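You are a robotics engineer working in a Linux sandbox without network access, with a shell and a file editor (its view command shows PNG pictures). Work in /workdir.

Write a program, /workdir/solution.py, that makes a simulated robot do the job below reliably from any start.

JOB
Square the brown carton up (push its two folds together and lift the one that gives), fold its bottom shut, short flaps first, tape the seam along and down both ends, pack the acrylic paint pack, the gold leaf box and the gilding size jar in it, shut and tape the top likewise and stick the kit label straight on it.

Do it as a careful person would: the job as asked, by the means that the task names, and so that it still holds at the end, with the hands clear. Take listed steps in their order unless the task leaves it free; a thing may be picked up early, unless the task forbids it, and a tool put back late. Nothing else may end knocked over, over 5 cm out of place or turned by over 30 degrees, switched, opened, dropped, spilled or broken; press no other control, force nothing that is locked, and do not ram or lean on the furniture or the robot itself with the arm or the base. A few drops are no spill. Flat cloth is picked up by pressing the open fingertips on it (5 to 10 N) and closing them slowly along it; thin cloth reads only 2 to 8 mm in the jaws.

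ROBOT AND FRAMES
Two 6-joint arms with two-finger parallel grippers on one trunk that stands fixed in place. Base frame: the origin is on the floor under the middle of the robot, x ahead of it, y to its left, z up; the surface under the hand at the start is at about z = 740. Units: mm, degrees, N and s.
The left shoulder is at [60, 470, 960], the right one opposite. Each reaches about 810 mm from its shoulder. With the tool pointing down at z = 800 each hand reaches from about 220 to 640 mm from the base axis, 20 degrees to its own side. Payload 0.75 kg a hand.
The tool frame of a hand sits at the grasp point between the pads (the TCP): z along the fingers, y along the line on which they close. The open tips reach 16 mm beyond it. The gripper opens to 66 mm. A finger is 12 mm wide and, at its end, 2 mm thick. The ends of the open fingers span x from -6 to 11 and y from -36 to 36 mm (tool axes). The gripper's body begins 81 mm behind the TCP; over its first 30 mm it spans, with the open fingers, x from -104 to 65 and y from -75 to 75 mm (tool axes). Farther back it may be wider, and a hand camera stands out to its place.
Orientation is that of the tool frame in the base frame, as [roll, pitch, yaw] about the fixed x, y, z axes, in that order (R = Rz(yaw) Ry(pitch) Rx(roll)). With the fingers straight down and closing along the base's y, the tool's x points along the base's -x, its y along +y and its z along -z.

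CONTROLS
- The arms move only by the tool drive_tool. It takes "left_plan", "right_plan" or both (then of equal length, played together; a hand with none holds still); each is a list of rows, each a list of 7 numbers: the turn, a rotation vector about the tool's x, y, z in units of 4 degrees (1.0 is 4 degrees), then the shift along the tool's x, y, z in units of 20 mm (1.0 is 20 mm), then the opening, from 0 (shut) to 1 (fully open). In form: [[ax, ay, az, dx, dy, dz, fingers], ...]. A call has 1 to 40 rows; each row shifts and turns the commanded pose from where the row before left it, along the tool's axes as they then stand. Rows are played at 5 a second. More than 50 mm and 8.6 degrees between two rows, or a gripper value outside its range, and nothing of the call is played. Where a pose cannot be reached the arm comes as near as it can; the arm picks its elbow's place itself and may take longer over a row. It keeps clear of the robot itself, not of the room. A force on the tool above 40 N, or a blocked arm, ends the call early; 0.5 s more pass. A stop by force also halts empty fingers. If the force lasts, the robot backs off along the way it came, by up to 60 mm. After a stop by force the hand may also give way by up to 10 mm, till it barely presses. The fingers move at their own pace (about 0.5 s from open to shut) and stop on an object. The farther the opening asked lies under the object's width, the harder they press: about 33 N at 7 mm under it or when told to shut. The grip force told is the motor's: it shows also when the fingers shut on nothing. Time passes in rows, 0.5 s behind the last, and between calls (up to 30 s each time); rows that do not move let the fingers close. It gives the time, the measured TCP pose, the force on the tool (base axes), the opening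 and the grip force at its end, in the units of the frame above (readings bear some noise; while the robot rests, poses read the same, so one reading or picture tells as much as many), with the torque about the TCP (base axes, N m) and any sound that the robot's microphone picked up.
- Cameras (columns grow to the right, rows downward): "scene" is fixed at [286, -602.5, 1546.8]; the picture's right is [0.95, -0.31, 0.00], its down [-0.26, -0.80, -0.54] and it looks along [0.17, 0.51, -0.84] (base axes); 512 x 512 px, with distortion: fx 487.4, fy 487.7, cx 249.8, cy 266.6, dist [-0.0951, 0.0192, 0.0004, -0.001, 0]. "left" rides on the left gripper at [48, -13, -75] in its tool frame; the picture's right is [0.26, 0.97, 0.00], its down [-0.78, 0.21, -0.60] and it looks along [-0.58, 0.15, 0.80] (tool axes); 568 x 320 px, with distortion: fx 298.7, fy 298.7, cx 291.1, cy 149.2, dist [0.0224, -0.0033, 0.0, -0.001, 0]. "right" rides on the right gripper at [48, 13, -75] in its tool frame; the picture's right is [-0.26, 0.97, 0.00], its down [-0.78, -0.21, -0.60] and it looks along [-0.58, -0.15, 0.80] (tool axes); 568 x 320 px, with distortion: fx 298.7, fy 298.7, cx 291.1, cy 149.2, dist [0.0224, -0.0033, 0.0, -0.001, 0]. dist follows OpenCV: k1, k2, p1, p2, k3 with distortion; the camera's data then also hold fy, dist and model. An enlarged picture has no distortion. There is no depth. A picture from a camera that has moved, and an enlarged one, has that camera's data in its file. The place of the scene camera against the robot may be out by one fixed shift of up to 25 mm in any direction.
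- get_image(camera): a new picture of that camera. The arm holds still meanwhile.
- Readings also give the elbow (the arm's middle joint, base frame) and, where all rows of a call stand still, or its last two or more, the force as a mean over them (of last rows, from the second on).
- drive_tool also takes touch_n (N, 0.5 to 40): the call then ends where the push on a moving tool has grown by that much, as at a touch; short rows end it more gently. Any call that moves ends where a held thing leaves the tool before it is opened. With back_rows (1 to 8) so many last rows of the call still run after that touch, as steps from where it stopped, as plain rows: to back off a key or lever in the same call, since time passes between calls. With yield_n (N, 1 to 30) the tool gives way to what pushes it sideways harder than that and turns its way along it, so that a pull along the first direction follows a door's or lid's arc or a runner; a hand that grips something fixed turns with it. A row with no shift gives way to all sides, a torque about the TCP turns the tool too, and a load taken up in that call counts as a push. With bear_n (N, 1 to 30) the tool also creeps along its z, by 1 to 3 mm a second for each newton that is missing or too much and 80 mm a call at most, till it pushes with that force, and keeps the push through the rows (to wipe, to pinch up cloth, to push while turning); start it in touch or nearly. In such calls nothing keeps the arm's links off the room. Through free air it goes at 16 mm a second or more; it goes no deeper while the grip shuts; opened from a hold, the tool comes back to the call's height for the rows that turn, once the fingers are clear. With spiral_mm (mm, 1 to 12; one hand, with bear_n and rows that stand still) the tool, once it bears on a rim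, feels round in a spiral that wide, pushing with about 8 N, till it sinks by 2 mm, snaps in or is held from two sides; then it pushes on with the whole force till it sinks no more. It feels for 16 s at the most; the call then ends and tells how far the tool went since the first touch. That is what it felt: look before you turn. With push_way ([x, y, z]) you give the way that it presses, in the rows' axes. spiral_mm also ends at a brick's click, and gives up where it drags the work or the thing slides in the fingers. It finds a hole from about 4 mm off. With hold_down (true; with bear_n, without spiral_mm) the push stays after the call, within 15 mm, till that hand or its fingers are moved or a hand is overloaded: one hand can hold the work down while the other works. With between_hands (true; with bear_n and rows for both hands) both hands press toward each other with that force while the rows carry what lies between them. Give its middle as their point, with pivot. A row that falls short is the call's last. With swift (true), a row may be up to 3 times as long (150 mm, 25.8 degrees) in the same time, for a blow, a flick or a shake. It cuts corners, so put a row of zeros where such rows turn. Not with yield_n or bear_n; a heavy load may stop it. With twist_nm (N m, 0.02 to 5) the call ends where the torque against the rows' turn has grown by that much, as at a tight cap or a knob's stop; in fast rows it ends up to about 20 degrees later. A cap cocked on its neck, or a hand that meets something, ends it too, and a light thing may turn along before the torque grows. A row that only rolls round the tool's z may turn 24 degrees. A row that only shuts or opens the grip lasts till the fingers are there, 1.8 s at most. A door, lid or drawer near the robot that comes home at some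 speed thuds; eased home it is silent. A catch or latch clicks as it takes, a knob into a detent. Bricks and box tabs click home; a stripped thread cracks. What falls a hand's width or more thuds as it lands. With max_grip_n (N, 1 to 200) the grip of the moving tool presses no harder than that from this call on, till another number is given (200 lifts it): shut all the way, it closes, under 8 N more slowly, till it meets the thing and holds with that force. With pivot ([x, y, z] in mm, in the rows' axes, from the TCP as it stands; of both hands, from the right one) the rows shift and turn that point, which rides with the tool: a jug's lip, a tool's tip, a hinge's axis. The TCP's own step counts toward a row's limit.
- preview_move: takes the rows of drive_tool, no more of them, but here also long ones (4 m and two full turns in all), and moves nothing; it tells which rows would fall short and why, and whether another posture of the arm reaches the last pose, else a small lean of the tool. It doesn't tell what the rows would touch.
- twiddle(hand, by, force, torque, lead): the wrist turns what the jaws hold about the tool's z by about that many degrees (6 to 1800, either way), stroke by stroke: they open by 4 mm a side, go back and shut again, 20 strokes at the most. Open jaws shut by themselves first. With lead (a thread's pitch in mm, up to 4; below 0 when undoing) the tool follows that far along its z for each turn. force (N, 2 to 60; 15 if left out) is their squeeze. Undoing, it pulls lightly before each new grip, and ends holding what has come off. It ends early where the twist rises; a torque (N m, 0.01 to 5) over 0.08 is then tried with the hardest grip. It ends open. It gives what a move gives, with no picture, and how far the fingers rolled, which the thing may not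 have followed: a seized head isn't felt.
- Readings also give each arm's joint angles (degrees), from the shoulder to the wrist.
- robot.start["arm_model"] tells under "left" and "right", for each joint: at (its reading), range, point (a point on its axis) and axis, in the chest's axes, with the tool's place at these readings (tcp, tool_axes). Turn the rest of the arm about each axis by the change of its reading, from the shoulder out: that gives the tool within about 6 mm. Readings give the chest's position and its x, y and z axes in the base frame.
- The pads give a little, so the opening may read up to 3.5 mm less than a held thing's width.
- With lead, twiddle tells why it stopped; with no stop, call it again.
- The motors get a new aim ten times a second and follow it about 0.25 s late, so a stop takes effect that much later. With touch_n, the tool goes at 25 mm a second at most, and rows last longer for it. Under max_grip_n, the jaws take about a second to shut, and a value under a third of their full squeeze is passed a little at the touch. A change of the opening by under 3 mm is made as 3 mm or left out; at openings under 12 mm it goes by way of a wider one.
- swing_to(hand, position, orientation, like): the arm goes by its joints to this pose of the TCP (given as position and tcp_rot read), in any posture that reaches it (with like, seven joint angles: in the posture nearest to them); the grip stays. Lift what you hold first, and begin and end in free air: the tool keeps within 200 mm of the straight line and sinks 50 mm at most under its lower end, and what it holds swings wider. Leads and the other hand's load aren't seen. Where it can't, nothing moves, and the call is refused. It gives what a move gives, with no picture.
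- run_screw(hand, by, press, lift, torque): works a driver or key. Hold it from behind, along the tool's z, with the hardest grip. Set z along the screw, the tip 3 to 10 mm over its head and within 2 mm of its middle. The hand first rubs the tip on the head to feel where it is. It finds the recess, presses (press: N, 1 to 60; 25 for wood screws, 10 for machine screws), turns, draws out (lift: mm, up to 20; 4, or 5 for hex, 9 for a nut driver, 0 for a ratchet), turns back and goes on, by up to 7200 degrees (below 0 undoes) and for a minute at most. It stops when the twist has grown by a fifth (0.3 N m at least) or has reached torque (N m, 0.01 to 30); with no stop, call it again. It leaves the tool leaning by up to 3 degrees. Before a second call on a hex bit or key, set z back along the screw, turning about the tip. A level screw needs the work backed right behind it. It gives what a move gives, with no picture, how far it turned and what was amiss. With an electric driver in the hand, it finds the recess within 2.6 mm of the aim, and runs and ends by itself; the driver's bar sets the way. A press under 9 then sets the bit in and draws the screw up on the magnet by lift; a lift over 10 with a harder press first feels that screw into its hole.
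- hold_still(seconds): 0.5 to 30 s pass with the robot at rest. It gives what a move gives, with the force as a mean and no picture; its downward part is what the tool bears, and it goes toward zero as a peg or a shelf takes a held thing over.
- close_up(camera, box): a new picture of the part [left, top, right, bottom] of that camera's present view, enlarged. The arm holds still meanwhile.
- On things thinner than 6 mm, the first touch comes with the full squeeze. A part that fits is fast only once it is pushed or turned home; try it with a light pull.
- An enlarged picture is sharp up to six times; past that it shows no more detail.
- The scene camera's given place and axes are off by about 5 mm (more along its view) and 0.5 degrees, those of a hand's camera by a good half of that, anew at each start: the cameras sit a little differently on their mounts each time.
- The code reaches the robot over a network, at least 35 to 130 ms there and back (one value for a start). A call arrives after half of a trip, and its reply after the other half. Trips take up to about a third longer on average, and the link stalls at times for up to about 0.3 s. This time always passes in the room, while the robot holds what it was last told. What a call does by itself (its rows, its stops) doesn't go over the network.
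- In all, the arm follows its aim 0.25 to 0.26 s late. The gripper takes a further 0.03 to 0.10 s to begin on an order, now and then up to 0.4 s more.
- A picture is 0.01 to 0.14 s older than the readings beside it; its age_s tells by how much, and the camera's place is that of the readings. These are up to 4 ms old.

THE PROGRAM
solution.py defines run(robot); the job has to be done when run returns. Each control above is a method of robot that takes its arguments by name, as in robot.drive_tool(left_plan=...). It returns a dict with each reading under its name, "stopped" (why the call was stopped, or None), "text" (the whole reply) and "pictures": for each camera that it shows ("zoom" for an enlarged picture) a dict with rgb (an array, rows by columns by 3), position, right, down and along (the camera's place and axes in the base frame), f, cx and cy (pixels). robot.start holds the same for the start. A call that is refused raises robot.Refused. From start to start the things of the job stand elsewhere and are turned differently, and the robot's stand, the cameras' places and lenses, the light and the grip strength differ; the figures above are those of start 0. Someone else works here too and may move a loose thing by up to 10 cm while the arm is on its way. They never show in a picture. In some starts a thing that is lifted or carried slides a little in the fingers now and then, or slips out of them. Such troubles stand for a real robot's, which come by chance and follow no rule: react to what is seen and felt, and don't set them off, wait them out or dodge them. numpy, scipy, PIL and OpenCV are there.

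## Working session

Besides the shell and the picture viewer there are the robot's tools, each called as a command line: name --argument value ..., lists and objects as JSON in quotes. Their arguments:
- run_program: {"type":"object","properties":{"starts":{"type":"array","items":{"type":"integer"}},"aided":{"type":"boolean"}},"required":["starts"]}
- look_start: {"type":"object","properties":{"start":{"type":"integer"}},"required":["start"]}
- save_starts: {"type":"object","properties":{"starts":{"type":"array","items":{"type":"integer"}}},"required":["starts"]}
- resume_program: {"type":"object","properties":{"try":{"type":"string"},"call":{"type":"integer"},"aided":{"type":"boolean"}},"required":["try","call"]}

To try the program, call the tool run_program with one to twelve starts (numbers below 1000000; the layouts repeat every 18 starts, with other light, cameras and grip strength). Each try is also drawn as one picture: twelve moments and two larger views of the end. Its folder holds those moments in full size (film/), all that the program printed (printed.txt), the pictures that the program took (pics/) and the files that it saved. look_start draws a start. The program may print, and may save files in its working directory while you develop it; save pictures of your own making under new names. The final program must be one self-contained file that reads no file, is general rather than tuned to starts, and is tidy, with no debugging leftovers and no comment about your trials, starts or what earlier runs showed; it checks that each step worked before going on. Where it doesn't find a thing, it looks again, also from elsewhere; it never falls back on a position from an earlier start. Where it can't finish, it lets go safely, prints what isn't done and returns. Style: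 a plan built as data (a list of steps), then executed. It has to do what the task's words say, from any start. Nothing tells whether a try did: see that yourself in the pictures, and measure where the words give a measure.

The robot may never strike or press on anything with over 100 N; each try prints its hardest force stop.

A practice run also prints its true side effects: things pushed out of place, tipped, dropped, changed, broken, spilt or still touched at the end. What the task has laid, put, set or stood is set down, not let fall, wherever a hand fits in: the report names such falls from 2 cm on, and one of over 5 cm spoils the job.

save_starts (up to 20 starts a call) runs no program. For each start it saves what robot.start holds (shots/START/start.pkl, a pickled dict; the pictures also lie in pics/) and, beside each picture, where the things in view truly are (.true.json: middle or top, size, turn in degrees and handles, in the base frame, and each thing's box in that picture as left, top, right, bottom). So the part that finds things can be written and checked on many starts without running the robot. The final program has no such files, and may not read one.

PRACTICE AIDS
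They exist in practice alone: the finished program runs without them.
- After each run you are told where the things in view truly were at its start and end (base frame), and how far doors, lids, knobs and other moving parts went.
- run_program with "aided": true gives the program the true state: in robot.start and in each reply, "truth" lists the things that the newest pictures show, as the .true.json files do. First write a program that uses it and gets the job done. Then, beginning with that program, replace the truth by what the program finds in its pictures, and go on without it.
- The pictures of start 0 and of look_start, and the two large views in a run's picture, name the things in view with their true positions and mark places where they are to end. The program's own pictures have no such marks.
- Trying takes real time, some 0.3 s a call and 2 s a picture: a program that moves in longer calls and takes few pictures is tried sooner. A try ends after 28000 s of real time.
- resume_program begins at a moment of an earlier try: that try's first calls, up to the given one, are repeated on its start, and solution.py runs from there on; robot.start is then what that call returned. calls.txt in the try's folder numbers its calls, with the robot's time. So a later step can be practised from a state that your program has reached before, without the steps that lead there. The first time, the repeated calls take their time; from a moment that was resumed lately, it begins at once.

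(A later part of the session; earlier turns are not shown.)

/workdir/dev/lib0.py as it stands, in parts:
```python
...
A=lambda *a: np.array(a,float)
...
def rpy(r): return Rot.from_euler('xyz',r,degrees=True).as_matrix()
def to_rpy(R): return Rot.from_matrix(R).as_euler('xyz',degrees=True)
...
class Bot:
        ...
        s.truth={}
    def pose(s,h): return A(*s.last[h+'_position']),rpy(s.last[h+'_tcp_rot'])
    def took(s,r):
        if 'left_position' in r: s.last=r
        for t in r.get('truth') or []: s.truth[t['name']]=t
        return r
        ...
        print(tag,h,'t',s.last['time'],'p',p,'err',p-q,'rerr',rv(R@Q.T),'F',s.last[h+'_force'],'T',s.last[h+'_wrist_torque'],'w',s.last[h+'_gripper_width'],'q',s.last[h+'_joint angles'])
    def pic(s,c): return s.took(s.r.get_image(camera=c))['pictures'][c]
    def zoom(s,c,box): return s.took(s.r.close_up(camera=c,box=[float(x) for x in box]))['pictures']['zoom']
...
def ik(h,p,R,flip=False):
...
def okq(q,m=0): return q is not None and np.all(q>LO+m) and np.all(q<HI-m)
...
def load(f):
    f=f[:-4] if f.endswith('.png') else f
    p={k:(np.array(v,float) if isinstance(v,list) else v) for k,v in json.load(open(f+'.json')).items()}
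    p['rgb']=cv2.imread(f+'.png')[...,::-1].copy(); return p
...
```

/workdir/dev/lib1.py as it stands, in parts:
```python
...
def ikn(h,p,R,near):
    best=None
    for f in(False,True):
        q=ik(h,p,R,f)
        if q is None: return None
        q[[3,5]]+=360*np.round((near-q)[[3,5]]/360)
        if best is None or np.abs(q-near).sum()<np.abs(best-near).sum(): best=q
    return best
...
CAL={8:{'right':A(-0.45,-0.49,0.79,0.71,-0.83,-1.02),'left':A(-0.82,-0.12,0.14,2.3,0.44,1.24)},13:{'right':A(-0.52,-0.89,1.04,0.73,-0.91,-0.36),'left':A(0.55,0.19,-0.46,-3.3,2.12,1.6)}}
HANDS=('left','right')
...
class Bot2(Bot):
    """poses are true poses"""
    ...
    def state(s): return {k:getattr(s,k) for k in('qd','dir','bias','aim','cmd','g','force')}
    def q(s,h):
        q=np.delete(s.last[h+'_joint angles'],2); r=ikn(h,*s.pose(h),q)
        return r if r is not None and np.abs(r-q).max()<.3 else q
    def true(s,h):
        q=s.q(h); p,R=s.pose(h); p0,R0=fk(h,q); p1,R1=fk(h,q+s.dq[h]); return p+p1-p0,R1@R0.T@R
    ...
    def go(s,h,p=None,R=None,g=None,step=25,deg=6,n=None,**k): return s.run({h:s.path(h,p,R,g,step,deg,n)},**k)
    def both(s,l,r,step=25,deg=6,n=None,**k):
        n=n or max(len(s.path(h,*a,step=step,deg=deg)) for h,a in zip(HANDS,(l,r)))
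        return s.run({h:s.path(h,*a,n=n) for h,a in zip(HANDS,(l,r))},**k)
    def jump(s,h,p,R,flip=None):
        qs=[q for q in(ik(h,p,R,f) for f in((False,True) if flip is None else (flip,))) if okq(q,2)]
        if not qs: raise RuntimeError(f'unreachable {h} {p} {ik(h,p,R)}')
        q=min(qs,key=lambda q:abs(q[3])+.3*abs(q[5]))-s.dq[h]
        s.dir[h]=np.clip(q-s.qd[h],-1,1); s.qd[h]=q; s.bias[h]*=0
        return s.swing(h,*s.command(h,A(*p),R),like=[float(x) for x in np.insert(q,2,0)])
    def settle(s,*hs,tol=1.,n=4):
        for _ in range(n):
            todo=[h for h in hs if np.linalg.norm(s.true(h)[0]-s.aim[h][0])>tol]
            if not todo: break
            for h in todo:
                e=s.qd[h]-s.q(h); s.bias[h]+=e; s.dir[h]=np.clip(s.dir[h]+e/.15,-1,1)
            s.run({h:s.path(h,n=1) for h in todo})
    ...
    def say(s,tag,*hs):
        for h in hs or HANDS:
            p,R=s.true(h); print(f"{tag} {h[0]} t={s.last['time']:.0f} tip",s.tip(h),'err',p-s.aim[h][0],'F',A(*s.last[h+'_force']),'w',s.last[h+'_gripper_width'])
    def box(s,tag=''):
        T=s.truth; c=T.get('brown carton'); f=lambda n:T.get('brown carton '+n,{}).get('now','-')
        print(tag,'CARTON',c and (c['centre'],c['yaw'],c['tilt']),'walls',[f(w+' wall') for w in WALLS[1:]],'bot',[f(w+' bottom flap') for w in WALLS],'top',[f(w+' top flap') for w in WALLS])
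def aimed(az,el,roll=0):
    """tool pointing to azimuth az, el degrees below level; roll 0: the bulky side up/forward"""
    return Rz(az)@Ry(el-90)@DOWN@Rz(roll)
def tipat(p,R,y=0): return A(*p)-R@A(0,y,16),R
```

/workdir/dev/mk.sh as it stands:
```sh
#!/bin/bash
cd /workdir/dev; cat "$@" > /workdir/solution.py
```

run_program --starts '[13]' --aided true

```text
start 13: the program crashed; ended at 34 s after 28 calls; force stops 0; side effects: kit carton right is still touched; kit carton back is still touched; kit carton left is still touched; kit leaf is still touched; picture: runs/014_start13/film.png
truly, at the start (base frame, mm): brown carton middle [410.0, -125.0, 742.0], turned -90.0 degrees; acrylic paint pack middle [320.0, 199.0, 754.0], turned 149.0 degrees; brown carton inside top [365.0, -125.0, 818.0], turned -90.0 degrees; gold leaf box middle [301.0, 39.0, 756.0], turned 50.0 degrees; gilding size jar middle [423.0, 211.0, 760.0], turned 166.0 degrees; kit label middle [505.0, 90.0, 815.0], turned -90.0 degrees; brown carton left bottom flap middle [325.0, -95.0, 748.0], turned to 0.0 degrees (shut 90.0, open 0.0); brown carton front bottom flap middle [321.0, -125.0, 742.0], turned to 0.0 degrees (shut 90.0, open 0.0); brown carton left wall middle [410.0, -95.0, 748.0], turned to 2.0 degrees (shut 90.0, open 0.0); brown carton back bottom flap middle [321.0, -275.0, 751.0], turned to 0.0 degrees (shut 90.0, open 0.0); brown carton back wall middle [410.0, -275.0, 751.0], turned to 178.0 degrees (shut 90.0, open 0.0); brown carton right bottom flap middle [325.0, -305.0, 744.0], turned to -0.0 degrees (shut 90.0, open 0.0); brown carton left top flap middle [495.0, -95.0, 748.0], turned to 0.0 degrees (shut 90.0, open 0.0); label feeder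 middle [531.0, 90.0, 777.0], turned -90.0 degrees; brown carton front top flap middle [499.0, -125.0, 742.0], turned to 0.0 degrees (shut 90.0, open 0.0); brown carton right wall middle [410.0, -305.0, 744.0], turned to 2.0 degrees (shut 90.0, open 0.0)
truly, at the end (base frame, mm): brown carton middle [413.0, -133.0, 746.0], turned -90.0 degrees; acrylic paint pack middle [320.0, 199.0, 754.0], turned 149.0 degrees; gold leaf box middle [377.0, 65.0, 755.0], turned 49.0 degrees; gilding size jar middle [423.0, 211.0, 760.0], turned 166.0 degrees; kit label middle [505.0, 90.0, 815.0], turned -90.0 degrees; brown carton left wall middle [414.0, -60.0, 820.0], turned to 65.3 degrees (shut 90.0, open 0.0); brown carton right wall middle [412.0, -273.0, 810.0], turned to 65.3 degrees (shut 90.0, open 0.0); brown carton right bottom flap middle [327.0, -273.0, 810.0], turned to -0.0 degrees (shut 90.0, open 0.0); brown carton back wall middle [413.0, -201.0, 883.0], turned to 114.7 degrees (shut 90.0, open 0.0); brown carton back bottom flap middle [324.0, -200.0, 883.0], turned to 0.0 degrees (shut 90.0, open 0.0); brown carton front bottom flap middle [324.0, -132.0, 746.0], turned to 0.0 degrees (shut 90.0, open 0.0); brown carton left top flap middle [499.0, -61.0, 820.0], turned to 0.0 degrees (shut 90.0, open 0.0); brown carton right top flap middle [497.0, -274.0, 810.0], turned to -0.0 degrees (shut 90.0, open 0.0); brown carton front top flap middle [502.0, -133.0, 746.0], turned to 0.0 degrees (shut 90.0, open 0.0); brown carton back top flap middle [502.0, -201.0, 883.0], turned to 0.0 degrees (shut 90.0, open 0.0); label feeder middle [531.0, 90.0, 777.0], turned -90.0 degrees
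truly, parts that move: brown carton left bottom flap turns from 90 (shut) to 0 (open) degrees: 0 at the start, 0 to 0 on the way, 0 at the end; brown carton front bottom flap turns from 90 (shut) to 0 (open) degrees: 0 at the start, 0 to 0 on the way, 0 at the end; brown carton left wall turns from 90 (shut) to 0 (open) degrees: 2 at the start, 2 to 65.3 on the way, 65.3 at the end; brown carton back bottom flap turns from 90 (shut) to 0 (open) degrees: 0 at the start, 0 to 0 on the way, 0 at the end; brown carton back wall turns from 90 (shut) to 0 (open) degrees: 178 at the start, 114.7 to 178 on the way, 114.7 at the end; brown carton right bottom flap turns from 90 (shut) to 0 (open) degrees: -0 at the start, -0 to -0 on the way, -0 at the end; brown carton left top flap turns from 90 (shut) to 0 (open) degrees: 0 at the start, 0 to 0 on the way, 0 at the end; brown carton front top flap turns from 90 (shut) to 0 (open) degrees: 0 at the start, 0 to 0 on the way, 0 at the end
3.6] w 0.0
 CARTON ([412.0, -128.0, 742.0], -90.0, 0) walls [20.8, 159.2, 20.8] bot [0.0, -0.0, 0.0, 0.0] top [0.0, -0.0, '-', 0.0]
th30 l t=30 tip [378.6 -18.7 743.7] err [0.7 0.3 1.7] F [-3.9 12.4 11. ] w 0.0
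th30 r t=30 tip [ 370.6 -363.7  820.5] err [-1.4 -2.8  1. ] F [ 1.1 -8.5 -2.3] w 0.0
 CARTON ([412.0, -128.0, 742.0], -91.0, 0) walls [30.9, 149.1, 30.9] bot [0.0, -0.0, 0.0, 0.0] top [0.0, -0.0, '-', 0.0]
th40 l t=31 tip [378.9 -19.1 743.1] err [ 0.9 -0.1  1.1] F [-1.4  7.9 12.4] w 0.0
th40 r t=31 tip [ 372.  -348.5  842.6] err [-0.1 -2.5  1.6] F [ 0.3 -5.7 -3.8] w 0.0
 CARTON ([413.0, -129.0, 742.0], -90.0, 0) walls [41.4, 138.6, 41.4] bot [0.0, -0.0, 0.0, 0.0] top [0.0, -0.0, 0.0, 0.0]
th50 l t=32 tip [378.6 -20.6 746.7] err [ 0.6 -1.5  4.7] F [ 3.2  0.6 12.9] w 0.0
th50 r t=32 tip [ 373.3 -331.   860.9] err [ 1.2 -3.6  1.5] F [-1.  -4.3 -3.9] w 0.0
 CARTON ([413.0, -131.0, 744.0], -90.0, 1) walls [52.8, 127.3, 52.8] bot [0.0, -0.0, 0.0, 0.0] top [0.0, -0.0, 0.0, 0.0]
th60 l t=34 tip [379.3 -21.8 750.9] err [ 1.3 -2.7  8.9] F [-0.3  4.2 17.4] w 0.0
th60 r t=34 tip [ 372.8 -308.   876.9] err [ 0.8 -2.1  2.4] F [ 0.  -4.5 -2.1] w 0.0
 CARTON ([413.0, -133.0, 746.0], -90.0, 2) walls [65.3, 114.7, 65.3] bot [0.0, -0.0, 0.0, 0.0] top [0.0, -0.0, 0.0, 0.0]
Traceback (most recent call last):
  File "solution.py", line 293, in run
    b.both(tipat(pl,aimed(-80,54-max(0,th-40)*.2,80)),tipat(q,RR),n=3)
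    ~~~~~~^^^^^^^^^^^^^^^^^^^^^^^^^^^^^^^^^^^^^^^^^^^^^^^^^^^^^^^^^^^^
  File "solution.py", line 251, in both
    return s.run({h:s.path(h,*a,n=n) for h,a in zip(HANDS,(l,r))},**k)
           ~~~~~^^^^^^^^^^^^^^^^^^^^^^^^^^^^^^^^^^^^^^^^^^^^^^^^^^^^^^
  File "solution.py", line 243, in run
    r=s.play({h:[(*s.command(h,p,R),g) for p,R,g in v] for h,v in paths.items()},**k)
                   ~~~~~~~~~^^^^^^^
  File "solution.py", line 238, in command
    q=s.solve(h,p,R); s.dir[h]=np.clip(s.dir[h]+(q-s.qd[h])/.15,-1,1); s.qd[h]=q; s.aim[h]=(p,R)
  File "solution.py", line 235, in solve
    if not okq(q): raise RuntimeError(f'unreachable {h} {p} {R[:,2]} {q}')
                   ^^^^^^^^^^^^^^^^^^^^^^^^^^^^^^^^^^^^^^^^^^^^^^^^^^^^^^^
RuntimeError: unreachable left [376.2  -8.7 754.1] [ 0.1 -0.6 -0.8] [  50.1   45.5   92.3   74.3   19.8 -177. ]
```

```bash
cd /workdir; cat runs/014_start13/printed.txt | head -30; cat runs/014_start13/calls.txt | cut -c1-160 | head -40
```

```text
push l t=20 tip [378.1 -18.5 743.7] err [0.2 0.4 1.8] F [ 2.9 24.7 17.1] w 0.0
push r t=20 tip [ 371.4 -383.2  749.8] err [-0.5 -2.3 -0.3] F [ -1.1 -27.6   1.2] w 0.0
 CARTON ([412.0, -127.0, 742.0], -90.0, 0) walls [2.3, 177.7, 2.3] bot [0.0, -0.0, 0.0, 0.0] top [0.0, -0.0, '-', 0.0]
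th4 l t=21 tip [378.2 -18.9 743.8] err [0.3 0.1 1.8] F [ 2.7 23.2 19.8] w 0.0
th4 r t=21 tip [ 371.8 -383.1  756.9] err [-0.2 -2.5  1.9] F [  3.  -25.4  -5.5] w 0.0
 CARTON ([412.0, -127.0, 742.0], -90.0, 0) walls [5.1, 174.9, 5.1] bot [0.0, -0.0, 0.0, 0.0] top [0.0, -0.0, '-', 0.0]
th5 l t=22 tip [378.2 -19.  743.9] err [0.3 0.  1.9] F [ 2.2 23.1 14.2] w 0.0
th5 r t=22 tip [ 372.  -382.8  759.2] err [-0.  -2.5  1.6] F [  2.9 -24.9  -5.4] w 0.0
 CARTON ([412.0, -127.0, 742.0], -90.0, 0) walls [6.1, 173.9, 6.1] bot [0.0, -0.0, 0.0, 0.0] top [0.0, -0.0, '-', 0.0]
th6 l t=24 tip [378.3 -19.1 744.1] err [ 0.4 -0.1  2.1] F [ 2.5 23.7 14.6] w 0.0
th6 r t=24 tip [ 372.  -382.4  762.9] err [-0.  -2.3  2.7] F [  4.7 -26.4  -3.8] w 0.0
 CARTON ([412.0, -127.0, 742.0], -90.0, 0) walls [7.3, 172.7, 7.3] bot [0.0, -0.0, 0.0, 0.0] top [0.0, -0.0, '-', 0.0]
th8 l t=25 tip [378.4 -19.  744. ] err [ 0.4 -0.   2. ] F [ 0.  25.2 13.9] w 0.0
th8 r t=25 tip [ 371.4 -381.6  767.8] err [-0.6 -2.2  2.4] F [  3.1 -23.3  -4.9] w 0.0
 CARTON ([412.0, -127.0, 742.0], -90.0, 0) walls [9.4, 170.6, 9.4] bot [0.0, -0.0, 0.0, 0.0] top [0.0, -0.0, '-', 0.0]
th11 l t=26 tip [378.5 -18.8 744.1] err [0.5 0.2 2.1] F [-2.  22.7 13.1] w 0.0
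th11 r t=26 tip [ 371.1 -380.5  774.1] err [-0.9 -2.3  0.9] F [  3.9 -18.   -4.6] w 0.0
 CARTON ([412.0, -127.0, 742.0], -90.0, 0) walls [11.7, 168.3, 11.7] bot [0.0, -0.0, 0.0, 0.0] top [0.0, -0.0, '-', 0.0]
th15 l t=28 tip [378.5 -18.9 744. ] err [0.5 0.1 2.1] F [-1.9 17.2 12.9] w 0.0
th15 r t=28 tip [ 371.5 -378.4  784.4] err [-0.6 -2.6  1.1] F [  4.1 -14.7  -5. ] w 0.0
 CARTON ([412.0, -128.0, 742.0], -90.0, 0) walls [15.8, 164.2, 15.8] bot [0.0, -0.0, 0.0, 0.0] top [0.0, -0.0, '-', 0.0]
th20 l t=29 tip [378.5 -19.1 744. ] err [ 0.5 -0.1  2. ] F [-2.5 13.4 13. ] w 0.0
th20 r t=29 tip [ 371.  -375.   796.5] err [-1.1 -3.   0.7] F [  4.  -10.7  -3.6] w 0.0
 CARTON ([412.0, -128.0, 742.0], -90.0, 0) walls [20.8, 159.2, 20.8] bot [0.0, -0.0, 0.0, 0.0] top [0.0, -0.0, '-', 0.0]
th30 l t=30 tip [378.6 -18.7 743.7] err [0.7 0.3 1.7] F [-3.9 12.4 11. ] w 0.0
th30 r t=30 tip [ 370.6 -363.7  820.5] err [-1.4 -2.8  1. ] F [ 1.1 -8.5 -2.3] w 0.0
 CARTON ([412.0, -128.0, 742.0], -91.0, 0) walls [30.9, 149.1, 30.9] bot [0.0, -0.0, 0.0, 0.0] top [0.0, -0.0, '-', 0.0]
th40 l t=31 tip [378.9 -19.1 743.1] err [ 0.9 -0.1  1.1] F [-1.4  7.9 12.4] w 0.0
th40 r t=31 tip [ 372.  -348.5  842.6] err [-0.1 -2.5  1.6] F [ 0.3 -5.7 -3.8] w 0.0
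 CARTON ([413.0, -129.0, 742.0], -90.0, 0) walls [41.4, 138.6, 41.4] bot [0.0, -0.0, 0.0, 0.0] top [0.0, -0.0, 0.0, 0.0]
1 3.1 s swing_to
2 5.4 s swing_to
3 7.3 s drive_tool
4 7.4 s get_image
5 8.3 s drive_tool
6 9.1 s drive_tool
7 10.0 s drive_tool
8 10.8 s drive_tool
9 12.3 s drive_tool
10 13.1 s drive_tool
11 14.2 s drive_tool
12 15.0 s drive_tool
13 15.8 s drive_tool
14 16.9 s drive_tool
15 17.9 s drive_tool
16 19.0 s drive_tool
17 20.0 s drive_tool
18 21.3 s drive_tool
19 22.5 s drive_tool
20 23.8 s drive_tool
21 25.0 s drive_tool
22 26.2 s drive_tool
23 27.5 s drive_tool
24 28.8 s drive_tool
25 30.1 s drive_tool
26 31.3 s drive_tool
27 32.5 s drive_tool
28 33.8 s drive_tool
```

View /workdir/runs/014_start13/film.png

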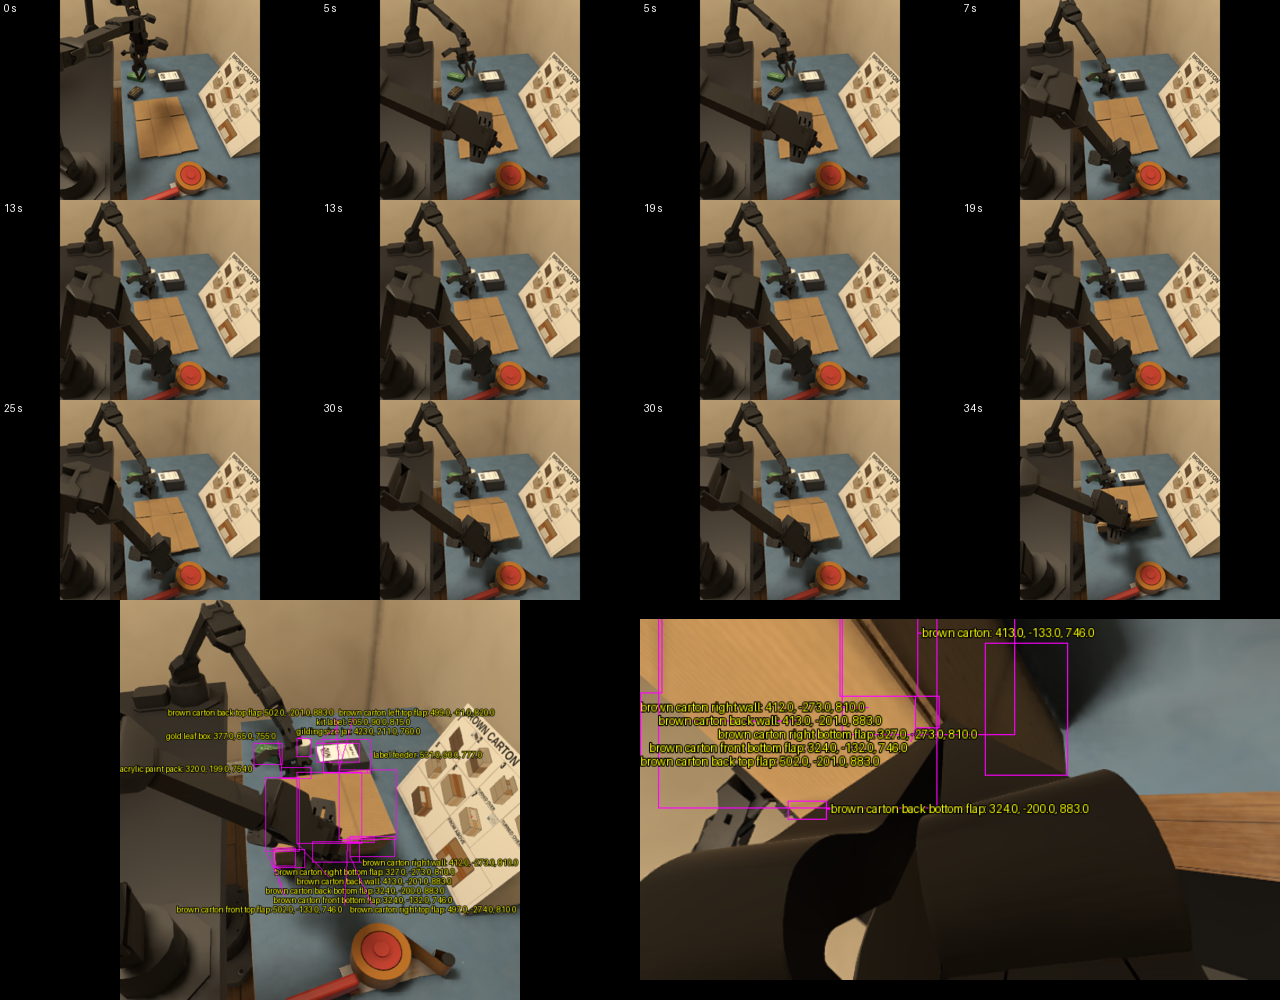

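```bash
cd /workdir; cat > /tmp/t.py <<'E'
exec(open('dev/lib0.py').read()); exec(open('dev/vis0.py').read()); exec(open('dev/lib1.py').read())
for az in(-90,-80,-70):
  for el in(54,48,44):
    for roll in(90,70,-90,-70):
        R=aimed(az,el,roll); p,_=tipat((378,-19,742),R)
        print(az,el,roll,ik('left',p,R),ik('left',p,R,True))
E
python /tmp/t.py
```

```text
-90 54 90 [  48.7   47.3   85.2   52.5   29.2 -174.1] [  48.7   47.3   85.2 -127.5  -29.2    5.9]
-90 54 70 [  48.7   47.3   85.2   52.5   29.2 -154.1] [  48.7   47.3   85.2 -127.5  -29.2   25.9]
-90 54 -90 [48.7 47.3 85.2 52.5 29.2  5.9] [  48.7   47.3   85.2 -127.5  -29.2 -174.1]
-90 54 -70 [ 48.7  47.3  85.2  52.5  29.2 -14.1] [  48.7   47.3   85.2 -127.5  -29.2  165.9]
-90 48 90 [ 47.3  47.5  88.7  70.7  28.7 167.4] [  47.3   47.5   88.7 -109.3  -28.7  -12.6]
-90 48 70 [  47.3   47.5   88.7   70.7   28.7 -172.6] [  47.3   47.5   88.7 -109.3  -28.7    7.4]
-90 48 -90 [ 47.3  47.5  88.7  70.7  28.7 -12.6] [  47.3   47.5   88.7 -109.3  -28.7  167.4]
-90 48 -70 [ 47.3  47.5  88.7  70.7  28.7 -32.6] [  47.3   47.5   88.7 -109.3  -28.7  147.4]
-90 44 90 [ 46.4  47.9  90.7  82.1  30.1 155.6] [ 46.4  47.9  90.7 -97.9 -30.1 -24.4]
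-90 44 70 [ 46.4  47.9  90.7  82.1  30.1 175.6] [ 46.4  47.9  90.7 -97.9 -30.1  -4.4]
-90 44 -90 [ 46.4  47.9  90.7  82.1  30.1 -24.4] [ 46.4  47.9  90.7 -97.9 -30.1 155.6]
-90 44 -70 [ 46.4  47.9  90.7  82.1  30.1 -44.4] [ 46.4  47.9  90.7 -97.9 -30.1 135.6]
-80 54 90 [  50.9   45.6   89.1   53.2   20.9 -165.5] [  50.9   45.6   89.1 -126.8  -20.9   14.5]
-80 54 70 [  50.9   45.6   89.1   53.2   20.9 -145.5] [  50.9   45.6   89.1 -126.8  -20.9   34.5]
-80 54 -90 [50.9 45.6 89.1 53.2 20.9 14.5] [  50.9   45.6   89.1 -126.8  -20.9 -165.5]
-80 54 -70 [50.9 45.6 89.1 53.2 20.9 -5.5] [  50.9   45.6   89.1 -126.8  -20.9  174.5]
-80 48 90 [ 49.8  45.5  93.1  80.5  19.9 166.7] [ 49.8  45.5  93.1 -99.5 -19.9 -13.3]
-80 48 70 [  49.8   45.5   93.1   80.5   19.9 -173.3] [ 49.8  45.5  93.1 -99.5 -19.9   6.7]
-80 48 -90 [ 49.8  45.5  93.1  80.5  19.9 -13.3] [ 49.8  45.5  93.1 -99.5 -19.9 166.7]
-80 48 -70 [ 49.8  45.5  93.1  80.5  19.9 -33.3] [ 49.8  45.5  93.1 -99.5 -19.9 146.7]
-80 44 90 [ 49.1  45.9  95.4  97.2  21.9 149.6] [ 49.1  45.9  95.4 -82.8 -21.9 -30.4]
-80 44 70 [ 49.1  45.9  95.4  97.2  21.9 169.6] [ 49.1  45.9  95.4 -82.8 -21.9 -10.4]
-80 44 -90 [ 49.1  45.9  95.4  97.2  21.9 -30.4] [ 49.1  45.9  95.4 -82.8 -21.9 149.6]
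-80 44 -70 [ 49.1  45.9  95.4  97.2  21.9 -50.4] [ 49.1  45.9  95.4 -82.8 -21.9 129.6]
-70 54 90 [  53.4   44.4   91.7   47.2   13.2 -150. ] [  53.4   44.4   91.7 -132.8  -13.2   30. ]
-70 54 70 [  53.4   44.4   91.7   47.2   13.2 -130. ] [  53.4   44.4   91.7 -132.8  -13.2   50. ]
-70 54 -90 [53.4 44.4 91.7 47.2 13.2 30. ] [  53.4   44.4   91.7 -132.8  -13.2 -150. ]
-70 54 -70 [53.4 44.4 91.7 47.2 13.2 10. ] [  53.4   44.4   91.7 -132.8  -13.2 -170. ]
-70 48 90 [ 52.8  44.3  96.   94.8  11.5 162.1] [ 52.8  44.3  96.  -85.2 -11.5 -17.9]
-70 48 70 [  52.8   44.3   96.    94.8   11.5 -177.9] [ 52.8  44.3  96.  -85.2 -11.5   2.1]
-70 48 -90 [ 52.8  44.3  96.   94.8  11.5 -17.9] [ 52.8  44.3  96.  -85.2 -11.5 162.1]
-70 48 -70 [ 52.8  44.3  96.   94.8  11.5 -37.9] [ 52.8  44.3  96.  -85.2 -11.5 142.1]
-70 44 90 [ 52.3  44.6  98.4 120.8  14.7 135.9] [ 52.3  44.6  98.4 -59.2 -14.7 -44.1]
-70 44 70 [ 52.3  44.6  98.4 120.8  14.7 155.9] [ 52.3  44.6  98.4 -59.2 -14.7 -24.1]
-70 44 -90 [ 52.3  44.6  98.4 120.8  14.7 -44.1] [ 52.3  44.6  98.4 -59.2 -14.7 135.9]
-70 44 -70 [ 52.3  44.6  98.4 120.8  14.7 -64.1] [ 52.3  44.6  98.4 -59.2 -14.7 115.9]
```

```bash
cd /workdir; cat > dev/e4.py <<'E'
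def run(robot):
    b=Bot2(robot,CAL[13])
    RL=aimed(-80,54,80); RR=aimed(80,54,-80)
    b.jump('left',*tipat((378,-10,900),RL),flip=True); b.jump('right',*tipat((368,-390,900),RR))
    b.both((*tipat((378,-12,755),RL),0),(*tipat((368,-390,755),RR),0))
    b.pic('scene')
    b.settle(*HANDS)
    c=b.truth['brown carton']['centre'][1]
    pl,pr=A(378,c+105+1,742),A(372,c-255-1,750)
    b.both(tipat(pl+3*Y,RL),tipat(pr-3*Y,RR),n=4); b.settle(*HANDS,tol=.7)
    for F in(3,10,18,25):
        b.force['left']=A(0,-F,0); b.force['right']=A(0,F,0)
        r=b.both(tipat(pl,RL),tipat(pr,RR),n=2)
    b.say('push'); b.box()
    for th,F in((4,25),(6,25),(11,16),(20,8),(30,5),(40,3),(50,2),(60,2),(70,1),(80,1),(90,1),(95,1)):
        b.force['left']=A(0,-F,0); b.force['right']=A(0,F,0)
        t=math.radians(th); q=A(pr[0],c-105-150*math.cos(t)-1,744.5+150*math.sin(t))
        b.both(tipat(pl,aimed(-80,54-max(0,th-40)*.2,80)),tipat(q,RR),n=3)
        if th>40: b.say(f'th{th}'); b.box()
    b.pic('scene'); b.box()
    pickle.dump(b.state(),open('state.pkl','wb'))
    b.force={h:np.zeros(3) for h in HANDS}
    b.go('right',*tipat(q+A(0,-60,40),RR)); b.box()
    for i in range(3): b.took(robot.hold_still(seconds=5)); b.box()
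    b.go('left',*tipat(pl+A(0,60,100),RL)); b.box()
    b.pic('scene'); b.box()
E
dev/mk.sh lib0.py vis0.py lib1.py e4.py
```

```text
(no output)
```

run_program --starts '[13]' --aided true

```text
start 13: the program crashed; ended at 30 s after 25 calls; force stops 0; side effects: kit carton right is still touched; kit carton back is still touched; kit carton left is still touched; picture: runs/015_start13/film.png
truly, at the start (base frame, mm): brown carton middle [410.0, -125.0, 742.0], turned -90.0 degrees; acrylic paint pack middle [320.0, 199.0, 754.0], turned 149.0 degrees; brown carton inside top [365.0, -125.0, 818.0], turned -90.0 degrees; gold leaf box middle [301.0, 39.0, 756.0], turned 50.0 degrees; gilding size jar middle [423.0, 211.0, 760.0], turned 166.0 degrees; kit label middle [505.0, 90.0, 815.0], turned -90.0 degrees; brown carton left bottom flap middle [325.0, -95.0, 748.0], turned to 0.0 degrees (shut 90.0, open 0.0); brown carton front bottom flap middle [321.0, -125.0, 742.0], turned to 0.0 degrees (shut 90.0, open 0.0); brown carton left wall middle [410.0, -95.0, 748.0], turned to 2.0 degrees (shut 90.0, open 0.0); brown carton back bottom flap middle [321.0, -275.0, 751.0], turned to 0.0 degrees (shut 90.0, open 0.0); brown carton back wall middle [410.0, -275.0, 751.0], turned to 178.0 degrees (shut 90.0, open 0.0); brown carton right bottom flap middle [325.0, -305.0, 744.0], turned to -0.0 degrees (shut 90.0, open 0.0); brown carton left top flap middle [495.0, -95.0, 748.0], turned to 0.0 degrees (shut 90.0, open 0.0); label feeder middle [531.0, 90.0, 777.0], turned -90.0 degrees; brown carton front top flap middle [499.0, -125.0, 742.0], turned to 0.0 degrees (shut 90.0, open 0.0); brown carton right wall middle [410.0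, -305.0, 744.0], turned to 2.0 degrees (shut 90.0, open 0.0)
truly, at the end (base frame, mm): brown carton middle [411.0, -130.0, 743.0], turned -89.0 degrees; acrylic paint pack middle [320.0, 199.0, 754.0], turned 149.0 degrees; gold leaf box middle [301.0, 39.0, 756.0], turned 50.0 degrees; gilding size jar middle [423.0, 211.0, 760.0], turned 166.0 degrees; kit label middle [505.0, 90.0, 815.0], turned -90.0 degrees; brown carton left wall middle [410.0, -59.0, 813.0], turned to 62.4 degrees (shut 90.0, open 0.0); brown carton right wall middle [413.0, -272.0, 809.0], turned to 62.4 degrees (shut 90.0, open 0.0); brown carton right bottom flap middle [328.0, -273.0, 809.0], turned to -0.0 degrees (shut 90.0, open 0.0); brown carton back wall middle [412.0, -201.0, 879.0], turned to 117.6 degrees (shut 90.0, open 0.0); brown carton back bottom flap middle [323.0, -202.0, 879.0], turned to 0.0 degrees (shut 90.0, open 0.0); brown carton front bottom flap middle [322.0, -131.0, 743.0], turned to 0.0 degrees (shut 90.0, open 0.0); brown carton left top flap middle [495.0, -58.0, 813.0], turned to 0.0 degrees (shut 90.0, open 0.0); brown carton right top flap middle [498.0, -271.0, 809.0], turned to -0.0 degrees (shut 90.0, open 0.0); brown carton front top flap middle [500.0, -129.0, 743.0], turned to 0.4 degrees (shut 90.0, open 0.0); brown carton back top flap middle [501.0, -199.0, 879.0], turned to 0.0 degrees (shut 90.0, open 0.0); label feeder middle [531.0, 90.0, 777.0], turned -90.0 degrees
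truly, parts that move: brown carton left bottom flap turns from 90 (shut) to 0 (open) degrees: 0 at the start, 0 to 0 on the way, 0 at the end; brown carton front bottom flap turns from 90 (shut) to 0 (open) degrees: 0 at the start, 0 to 0 on the way, 0 at the end; brown carton left wall turns from 90 (shut) to 0 (open) degrees: 2 at the start, 2 to 62.4 on the way, 62.4 at the end; brown carton back bottom flap turns from 90 (shut) to 0 (open) degrees: 0 at the start, 0 to 0 on the way, 0 at the end; brown carton back wall turns from 90 (shut) to 0 (open) degrees: 178 at the start, 117.6 to 178 on the way, 117.6 at the end; brown carton right bottom flap turns from 90 (shut) to 0 (open) degrees: -0 at the start, -0 to -0 on the way, -0 at the end; brown carton left top flap turns from 90 (shut) to 0 (open) degrees: 0 at the start, 0 to 0 on the way, 0 at the end; brown carton front top flap turns from 90 (shut) to 0 (open) degrees: 0 at the start, 0 to 0.4 on the way, 0.4 at the end
push l t=20 tip [379.6 -18.  742.4] err [1.5 1.  0.4] F [ 0.3 26.1 11. ] w 0.0
push r t=20 tip [ 370.9 -382.3  749.3] err [-1.  -1.4 -0.8] F [ -2.5 -24.8   1.4] w 0.0
 CARTON ([411.0, -126.0, 742.0], -90.0, 0) walls [2.2, 177.8, 2.2] bot [0.0, -0.0, 0.0, 0.0] top [0.0, -0.0, '-', 0.0]
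th50 l t=29 tip [379.3 -19.5 742.5] err [ 1.2 -0.5  0.5] F [ 4.8 -1.   3.6] w 0.0
th50 r t=29 tip [ 374.1 -330.   860.7] err [ 2.  -2.6  1.2] F [ 0.5 -5.7 -3.9] w 0.0
 CARTON ([412.0, -130.0, 743.0], -89.0, 0) walls [51.7, 128.3, 51.7] bot [0.0, -0.0, 0.0, 0.0] top [0.4, -0.0, 0.0, 0.0]
th60 l t=30 tip [379.3 -19.5 742.8] err [ 1.3 -0.6  0.8] F [ 4.5 -1.8  3.2] w 0.0
th60 r t=30 tip [ 372.6 -307.7  875.9] err [ 0.5 -1.8  1.4] F [ 0.  -4.6 -3.4] w 0.0
 CARTON ([411.0, -130.0, 743.0], -89.0, 1) walls [62.3, 117.7, 62.3] bot [0.0, -0.0, 0.0, 0.0] top [0.4, -0.0, 0.0, 0.0]
Traceback (most recent call last):
  File "solution.py", line 293, in run
    b.both(tipat(pl,aimed(-80,54-max(0,th-40)*.2,80)),tipat(q,RR),n=3)
    ~~~~~~^^^^^^^^^^^^^^^^^^^^^^^^^^^^^^^^^^^^^^^^^^^^^^^^^^^^^^^^^^^^
  File "solution.py", line 251, in both
    return s.run({h:s.path(h,*a,n=n) for h,a in zip(HANDS,(l,r))},**k)
           ~~~~~^^^^^^^^^^^^^^^^^^^^^^^^^^^^^^^^^^^^^^^^^^^^^^^^^^^^^^
  File "solution.py", line 243, in run
    r=s.play({h:[(*s.command(h,p,R),g) for p,R,g in v] for h,v in paths.items()},**k)
                   ~~~~~~~~~^^^^^^^
  File "solution.py", line 238, in command
    q=s.solve(h,p,R); s.dir[h]=np.clip(s.dir[h]+(q-s.qd[h])/.15,-1,1); s.qd[h]=q; s.aim[h]=(p,R)
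  File "solution.py", line 235, in solve
    if not okq(q): raise RuntimeError(f'unreachable {h} {p} {R[:,2]} {q}')
                   ^^^^^^^^^^^^^^^^^^^^^^^^^^^^^^^^^^^^^^^^^^^^^^^^^^^^^^^
RuntimeError: unreachable right [ 370.4 -299.5  894.7] [ 0.1  0.6 -0.8] [ 10.7   2.4 129.6  50.   45.9 175.4]
```

```bash
cd /workdir; sed -i "s/b.jump('right',\*tipat((368,-390,900),RR))/b.jump('right',*tipat((368,-390,900),RR),flip=True)/" dev/e4.py
cat > dev/dry.py <<'E'
"""dry run of solution.py on an ideal arm: catches limits and crashes"""
import sys,pickle,json,numpy as np,runpy,os
G=runpy.run_path('/workdir/solution.py'); globals().update(G)
class Refused(Exception): pass
class Fake:
    Refused=Refused
    def __init__(s,n,start=None):
        s.start=pickle.load(open(f'/workdir/shots/{n}/start.pkl','rb')) if start is None else start
        T={}
        for c in('scene','left','right'):
            for t in json.load(open(f'/workdir/shots/{n}/pics/000_{c}.true.json'))['things']: T[t['name']]=t
        s.start['truth']=list(T.values()); s.r=dict(s.start); s.r['stopped']=None; s.n=0
        s.P={h:(A(*s.r[h+'_position']),rpy(s.r[h+'_tcp_rot'])) for h in('left','right')}
        s.q={h:np.delete(s.r[h+'_joint angles'],2) for h in s.P}
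    def put(s,h,p,R,near=None):
        q=ikn(h,p,R,s.q[h] if near is None else near)
        if not okq(q): print('!! limit',h,p,q)
        elif near is None and np.abs(q-s.q[h]).max()>30: print('!! jump',h,p,s.q[h],q)
        if q is not None: s.q[h]=q
        s.P[h]=(p,R); s.r[h+'_position']=list(p); s.r[h+'_tcp_rot']=list(to_rpy(R)); s.r[h+'_joint angles']=list(np.insert(s.q[h],2,0))
    def out(s): s.n+=1; return dict(s.r)
    def swing_to(s,hand,position,orientation,like=None):
        s.put(hand,A(*position),rpy(orientation),np.delete(like,2) if like else s.q[hand]); return s.out()
    def drive_tool(s,left_plan=None,right_plan=None,**k):
        for h,pl in(('left',left_plan),('right',right_plan)):
            for r in pl or []:
                p,R=s.P[h]; r=np.array(r)
                if not k.get('swift') and (np.linalg.norm(r[3:6])>2.5 or (np.linalg.norm(r[:3])>2.15 and np.abs(r[:2]).max()>0)): print('!! long row',h,r)
                s.put(h,p+R@r[3:6]*20,R@Rot.from_rotvec(np.radians(r[:3]*4)).as_matrix()); s.r[h+'_gripper_width']=66*r[6]
        return s.out()
    def get_image(s,camera): return s.out()
    def close_up(s,camera,box): return dict(s.out(),pictures={'zoom':s.r['pictures'][camera]})
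    def hold_still(s,seconds): return s.out()
if __name__=='__main__':
    os.makedirs('/tmp/dry',exist_ok=True); os.chdir('/tmp/dry')
    f=Fake(int(sys.argv[1])); run(f); print('calls',f.n)
E
dev/mk.sh lib0.py vis0.py lib1.py e4.py; python dev/dry.py 13 | grep -v CARTON | tail
```

```text
(no output)
```

```bash
cd /workdir; python dev/dry.py 13 2>&1| tail; cat dev/dry.py | tail -3
```

```text
if __name__=='__main__':
    os.makedirs('/tmp/dry',exist_ok=True); os.chdir('/tmp/dry')
    f=Fake(int(sys.argv[1])); run(f); print('calls',f.n)
```

```bash
cd /workdir; sed -i "s/globals().update(G)/globals().update({k:v for k,v in G.items() if not k.startswith('__')})/" dev/dry.py; python dev/dry.py 13 2>&1| grep -v CARTON| tail -5
```

```text
th90 l t=0 tip [375.9 -20.5 742.7] err [-2.  -1.5  0.6] F [ 0.6 -0.5  0.2] w 0.0
th90 r t=0 tip [ 377.1 -226.7  899.9] err [4.9 4.2 5.4] F [-0.1  1.  -0.2] w 0.0
th95 l t=0 tip [375.9 -20.6 742.7] err [-2.  -1.5  0.7] F [ 0.6 -0.5  0.2] w 0.0
th95 r t=0 tip [ 377.  -213.3  899.6] err [4.8 4.5 5.6] F [-0.1  1.  -0.2] w 0.0
calls 36
```

run_program --starts '[13]' --aided true

```text
start 13: the program ran to its end; ended at 55 s after 33 calls; force stops 0; side effects: none; picture: runs/016_start13/film.png
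truly, at the start (base frame, mm): brown carton middle [410.0, -125.0, 742.0], turned -90.0 degrees; acrylic paint pack middle [320.0, 199.0, 754.0], turned 149.0 degrees; brown carton inside top [365.0, -125.0, 818.0], turned -90.0 degrees; gold leaf box middle [301.0, 39.0, 756.0], turned 50.0 degrees; gilding size jar middle [423.0, 211.0, 760.0], turned 166.0 degrees; kit label middle [505.0, 90.0, 815.0], turned -90.0 degrees; brown carton left bottom flap middle [325.0, -95.0, 748.0], turned to 0.0 degrees (shut 90.0, open 0.0); brown carton front bottom flap middle [321.0, -125.0, 742.0], turned to 0.0 degrees (shut 90.0, open 0.0); brown carton left wall middle [410.0, -95.0, 748.0], turned to 2.0 degrees (shut 90.0, open 0.0); brown carton back bottom flap middle [321.0, -275.0, 751.0], turned to 0.0 degrees (shut 90.0, open 0.0); brown carton back wall middle [410.0, -275.0, 751.0], turned to 178.0 degrees (shut 90.0, open 0.0); brown carton right bottom flap middle [325.0, -305.0, 744.0], turned to -0.0 degrees (shut 90.0, open 0.0); brown carton left top flap middle [495.0, -95.0, 748.0], turned to 0.0 degrees (shut 90.0, open 0.0); label feeder middle [531.0, 90.0, 777.0], turned -90.0 degrees; brown carton front top flap middle [499.0, -125.0, 742.0], turned to 0.0 degrees (shut 90.0, open 0.0); brown carton right wall middle [410.0, -305.0, 744.0], turned to 2.0 degrees (shut 90.0, open 0.0)
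truly, at the end (base frame, mm): brown carton middle [408.0, -133.0, 742.0], turned -92.0 degrees; acrylic paint pack middle [320.0, 199.0, 754.0], turned 149.0 degrees; brown carton inside top [363.0, -131.0, 818.0], turned -92.0 degrees; gold leaf box middle [301.0, 39.0, 756.0], turned 50.0 degrees; gilding size jar middle [423.0, 211.0, 760.0], turned 166.0 degrees; kit label middle [505.0, 90.0, 815.0], turned -90.0 degrees; brown carton back wall middle [403.0, -251.0, 838.0], turned to 142.0 degrees (shut 90.0, open 0.0); brown carton back bottom flap middle [314.0, -248.0, 838.0], turned to 0.0 degrees (shut 90.0, open 0.0); brown carton left wall middle [409.0, -86.0, 791.0], turned to 38.0 degrees (shut 90.0, open 0.0); brown carton left bottom flap middle [325.0, -83.0, 791.0], turned to 0.0 degrees (shut 90.0, open 0.0); brown carton right wall middle [401.0, -298.0, 788.0], turned to 38.0 degrees (shut 90.0, open 0.0); brown carton back top flap middle [492.0, -254.0, 838.0], turned to 0.1 degrees (shut 90.0, open 0.0); brown carton right bottom flap middle [316.0, -295.0, 788.0], turned to -0.0 degrees (shut 90.0, open 0.0); label feeder middle [531.0, 90.0, 777.0], turned -90.0 degrees; brown carton left top flap middle [494.0, -89.0, 791.0], turned to 0.0 degrees (shut 90.0, open 0.0); brown carton right top flap middle [486.0, -301.0, 788.0], turned to -0.0 degrees (shut 90.0, open 0.0)
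truly, parts that move: brown carton left bottom flap turns from 90 (shut) to 0 (open) degrees: 0 at the start, 0 to 0 on the way, 0 at the end; brown carton front bottom flap turns from 90 (shut) to 0 (open) degrees: 0 at the start, 0 to 0.7 on the way, 0.7 at the end; brown carton left wall turns from 90 (shut) to 0 (open) degrees: 2 at the start, 2 to 96.4 on the way, 38 at the end; brown carton back bottom flap turns from 90 (shut) to 0 (open) degrees: 0 at the start, 0 to 0 on the way, 0 at the end; brown carton back wall turns from 90 (shut) to 0 (open) degrees: 178 at the start, 83.6 to 178 on the way, 142 at the end; brown carton right bottom flap turns from 90 (shut) to 0 (open) degrees: -0 at the start, -0 to -0 on the way, -0 at the end; brown carton left top flap turns from 90 (shut) to 0 (open) degrees: 0 at the start, 0 to 0 on the way, 0 at the end; brown carton front top flap turns from 90 (shut) to 0 (open) degrees: 0 at the start, 0 to 1.4 on the way, 1.2 at the end
-2.5  2.8] w 0.0
th50 r t=28 tip [ 373.6 -329.1  862.4] err [ 1.5 -1.7  3. ] F [ 0.7 -4.5 -2.8] w 0.0
 CARTON ([412.0, -130.0, 743.0], -90.0, 0) walls [52.2, 127.8, 52.2] bot [0.0, -0.0, 0.0, 0.0] top [0.1, -0.0, 0.0, 0.0]
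th60 l t=29 tip [379.1 -19.5 742.6] err [ 1.1 -0.5  0.6] F [ 4.4 -1.3  3.7] w 0.0
th60 r t=29 tip [ 372.4 -306.5  877.5] err [ 0.3 -0.5  3.1] F [-0.6 -4.5 -3.8] w 0.0
 CARTON ([412.0, -131.0, 743.0], -91.0, 1) walls [62.7, 117.3, 62.7] bot [0.1, -0.0, 0.0, 0.0] top [0.1, -0.0, 0.0, 0.0]
th70 l t=31 tip [379.  -19.4 742.7] err [ 1.  -0.4  0.8] F [ 4.7 -2.8  2.1] w 0.0
th70 r t=31 tip [ 371.8 -283.4  887.2] err [-0.2 -1.   1.8] F [ 1.  -3.9 -4.5] w 0.0
 CARTON ([411.0, -131.0, 743.0], -91.0, 1) walls [72.5, 107.5, 72.5] bot [0.1, -0.0, 0.0, 0.0] top [0.1, -0.0, 0.0, 0.0]
th80 l t=32 tip [379.  -19.3 742.8] err [ 1.  -0.3  0.8] F [ 2.9 -0.1  3.8] w 0.0
th80 r t=32 tip [ 372.9 -259.7  894. ] err [ 0.8 -2.6  1.8] F [-2.4 -4.7 -1.2] w 0.0
 CARTON ([411.0, -131.0, 743.0], -91.0, 1) walls [81.9, 98.1, 81.9] bot [0.1, -0.0, 0.0, 0.0] top [0.1, -0.0, 0.0, 0.0]
th90 l t=33 tip [378.6 -19.2 743.2] err [ 0.6 -0.2  1.2] F [ 2.7 -1.4  4.4] w 0.0
th90 r t=33 tip [ 375.9 -233.4  897.5] err [ 3.6 -2.3  3. ] F [-3.4 -6.5  2.7] w 0.0
 CARTON ([411.0, -131.0, 744.0], -91.0, 1) walls [91.7, 88.3, 91.7] bot [0.1, -0.0, 0.0, 0.0] top [1.4, -0.0, 0.0, 0.0]
th95 l t=34 tip [378.1 -18.9 743.3] err [0.2 0.1 1.2] F [1.9 1.4 4.7] w 0.0
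th95 r t=34 tip [ 376.3 -220.9  897.3] err [ 4.  -3.   3.3] F [-3.8 -6.3  4.3] w 0.0
 CARTON ([410.0, -130.0, 744.0], -91.0, 2) walls [96.4, 83.6, 96.4] bot [0.1, -0.0, 0.0, 0.0] top [1.4, -0.0, 0.0, 0.0]
 CARTON ([410.0, -130.0, 744.0], -91.0, 2) walls [96.4, 83.6, 96.4] bot [0.1, -0.0, 0.0, 0.0] top [1.4, -0.0, 0.0, 0.0]
 CARTON ([408.0, -133.0, 742.0], -92.0, 0) walls [38.0, 142.0, 38.0] bot [0.7, -0.0, 0.0, 0.0] top [1.2, -0.0, 0.1, 0.0]
 CARTON ([408.0, -133.0, 742.0], -92.0, 0) walls [38.0, 142.0, 38.0] bot [0.7, -0.0, 0.0, 0.0] top [1.2, -0.0, 0.1, 0.0]
 CARTON ([408.0, -133.0, 742.0], -92.0, 0) walls [38.0, 142.0, 38.0] bot [0.7, -0.0, 0.0, 0.0] top [1.2, -0.0, 0.1, 0.0]
 CARTON ([408.0, -133.0, 742.0], -92.0, 0) walls [38.0, 142.0, 38.0] bot [0.7, -0.0, 0.0, 0.0] top [1.2, -0.0, 0.1, 0.0]
 CARTON ([408.0, -133.0, 742.0], -92.0, 0) walls [38.0, 142.0, 38.0] bot [0.7, -0.0, 0.0, 0.0] top [1.2, -0.0, 0.1, 0.0]
 CARTON ([408.0, -133.0, 742.0], -92.0, 0) walls [38.0, 142.0, 38.0] bot [0.7, -0.0, 0.0, 0.0] top [1.2, -0.0, 0.1, 0.0]
```

```bash
cd /workdir; cat > dev/e4.py <<'E'
def run(robot):
    b=Bot2(robot,CAL[13])
    RL=aimed(-80,54,80); RR=aimed(80,54,-80)
    b.jump('left',*tipat((378,-10,900),RL),flip=True); b.jump('right',*tipat((368,-390,900),RR),flip=True)
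    b.both((*tipat((378,-12,755),RL),0),(*tipat((368,-390,755),RR),0))
    b.pic('scene')
    b.settle(*HANDS)
    c=b.truth['brown carton']['centre'][1]
    pl,pr=A(378,c+105+1,742),A(372,c-255-1,750)
    b.both(tipat(pl+3*Y,RL),tipat(pr-3*Y,RR),n=4); b.settle(*HANDS,tol=.7)
    for F in(3,10,18,25):
        b.force['left']=A(0,-F,0); b.force['right']=A(0,F,0)
        r=b.both(tipat(pl,RL),tipat(pr,RR),n=2)
    b.say('push'); b.box()
    def arc(th,out=0): t=math.radians(th); return A(pr[0]+min(th,60)*.5,c-105-(150+out)*math.cos(t)-3,744.5+(150+out)*math.sin(t))
    def step(th,F,left=True):
        b.force['left']=A(0,-F,0); b.force['right']=A(0,F,0)
        b.both(tipat(pl,aimed(-80,54-max(0,th-40)*.2,80)),tipat(arc(th),RR),n=3)
        print(th,b.truth['brown carton right wall']['now'],b.truth['brown carton']['tilt'],A(*b.last['right_force']))
    for th,F in((4,25),(6,25),(11,16),(20,6),(15,1),(10,0),(5,0),(10,4),(20,4),(30,4),(40,3),(30,0),(20,0),(10,0),(20,2),(30,2),(40,2),(50,2),(60,2),(50,0),(40,0),(30,0),(20,0),(30,2),(40,2),(50,2),(60,2),(70,1),(80,1),(88,1)): step(th,F)
    b.force['left']*=0
    b.force['right']=A(0,0,-10); b.go('right',*tipat(arc(88),RR),n=3); b.say('press'); b.box()
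    b.go('left',*tipat(pl+A(0,150,150),aimed(-80,44,80))); b.box()
    for th in(100,110,120,110,100,90,80,70,80,90,100,110,120,130,140,150):
        t=math.radians(th); b.force['right']=-8*A(0,-math.cos(t),math.sin(t))
        b.go('right',*tipat(arc(th),RR),n=3); print(th,b.truth['brown carton right wall']['now'],b.truth['brown carton']['centre'],A(*b.last['right_force']))
    b.pic('scene')
    b.force['right']*=0
    for th in(140,130,120,110,100,90,80):
        b.go('right',*tipat(arc(th,3),RR),n=3); print(th,b.truth['brown carton right wall']['now'],b.truth['brown carton']['centre'],A(*b.last['right_force']))
    b.go('right',*tipat(arc(80,3)+A(0,-60,40),RR))
    for i in range(3): b.took(robot.hold_still(seconds=5)); b.box()
    pickle.dump(b.state(),open('state.pkl','wb'))
    b.pic('scene'); b.box()
E
dev/mk.sh lib0.py vis0.py lib1.py e4.py; python dev/dry.py 13 2>&1| grep -v CARTON| grep -E '!!|rror|calls'
```

```text
calls 78
```

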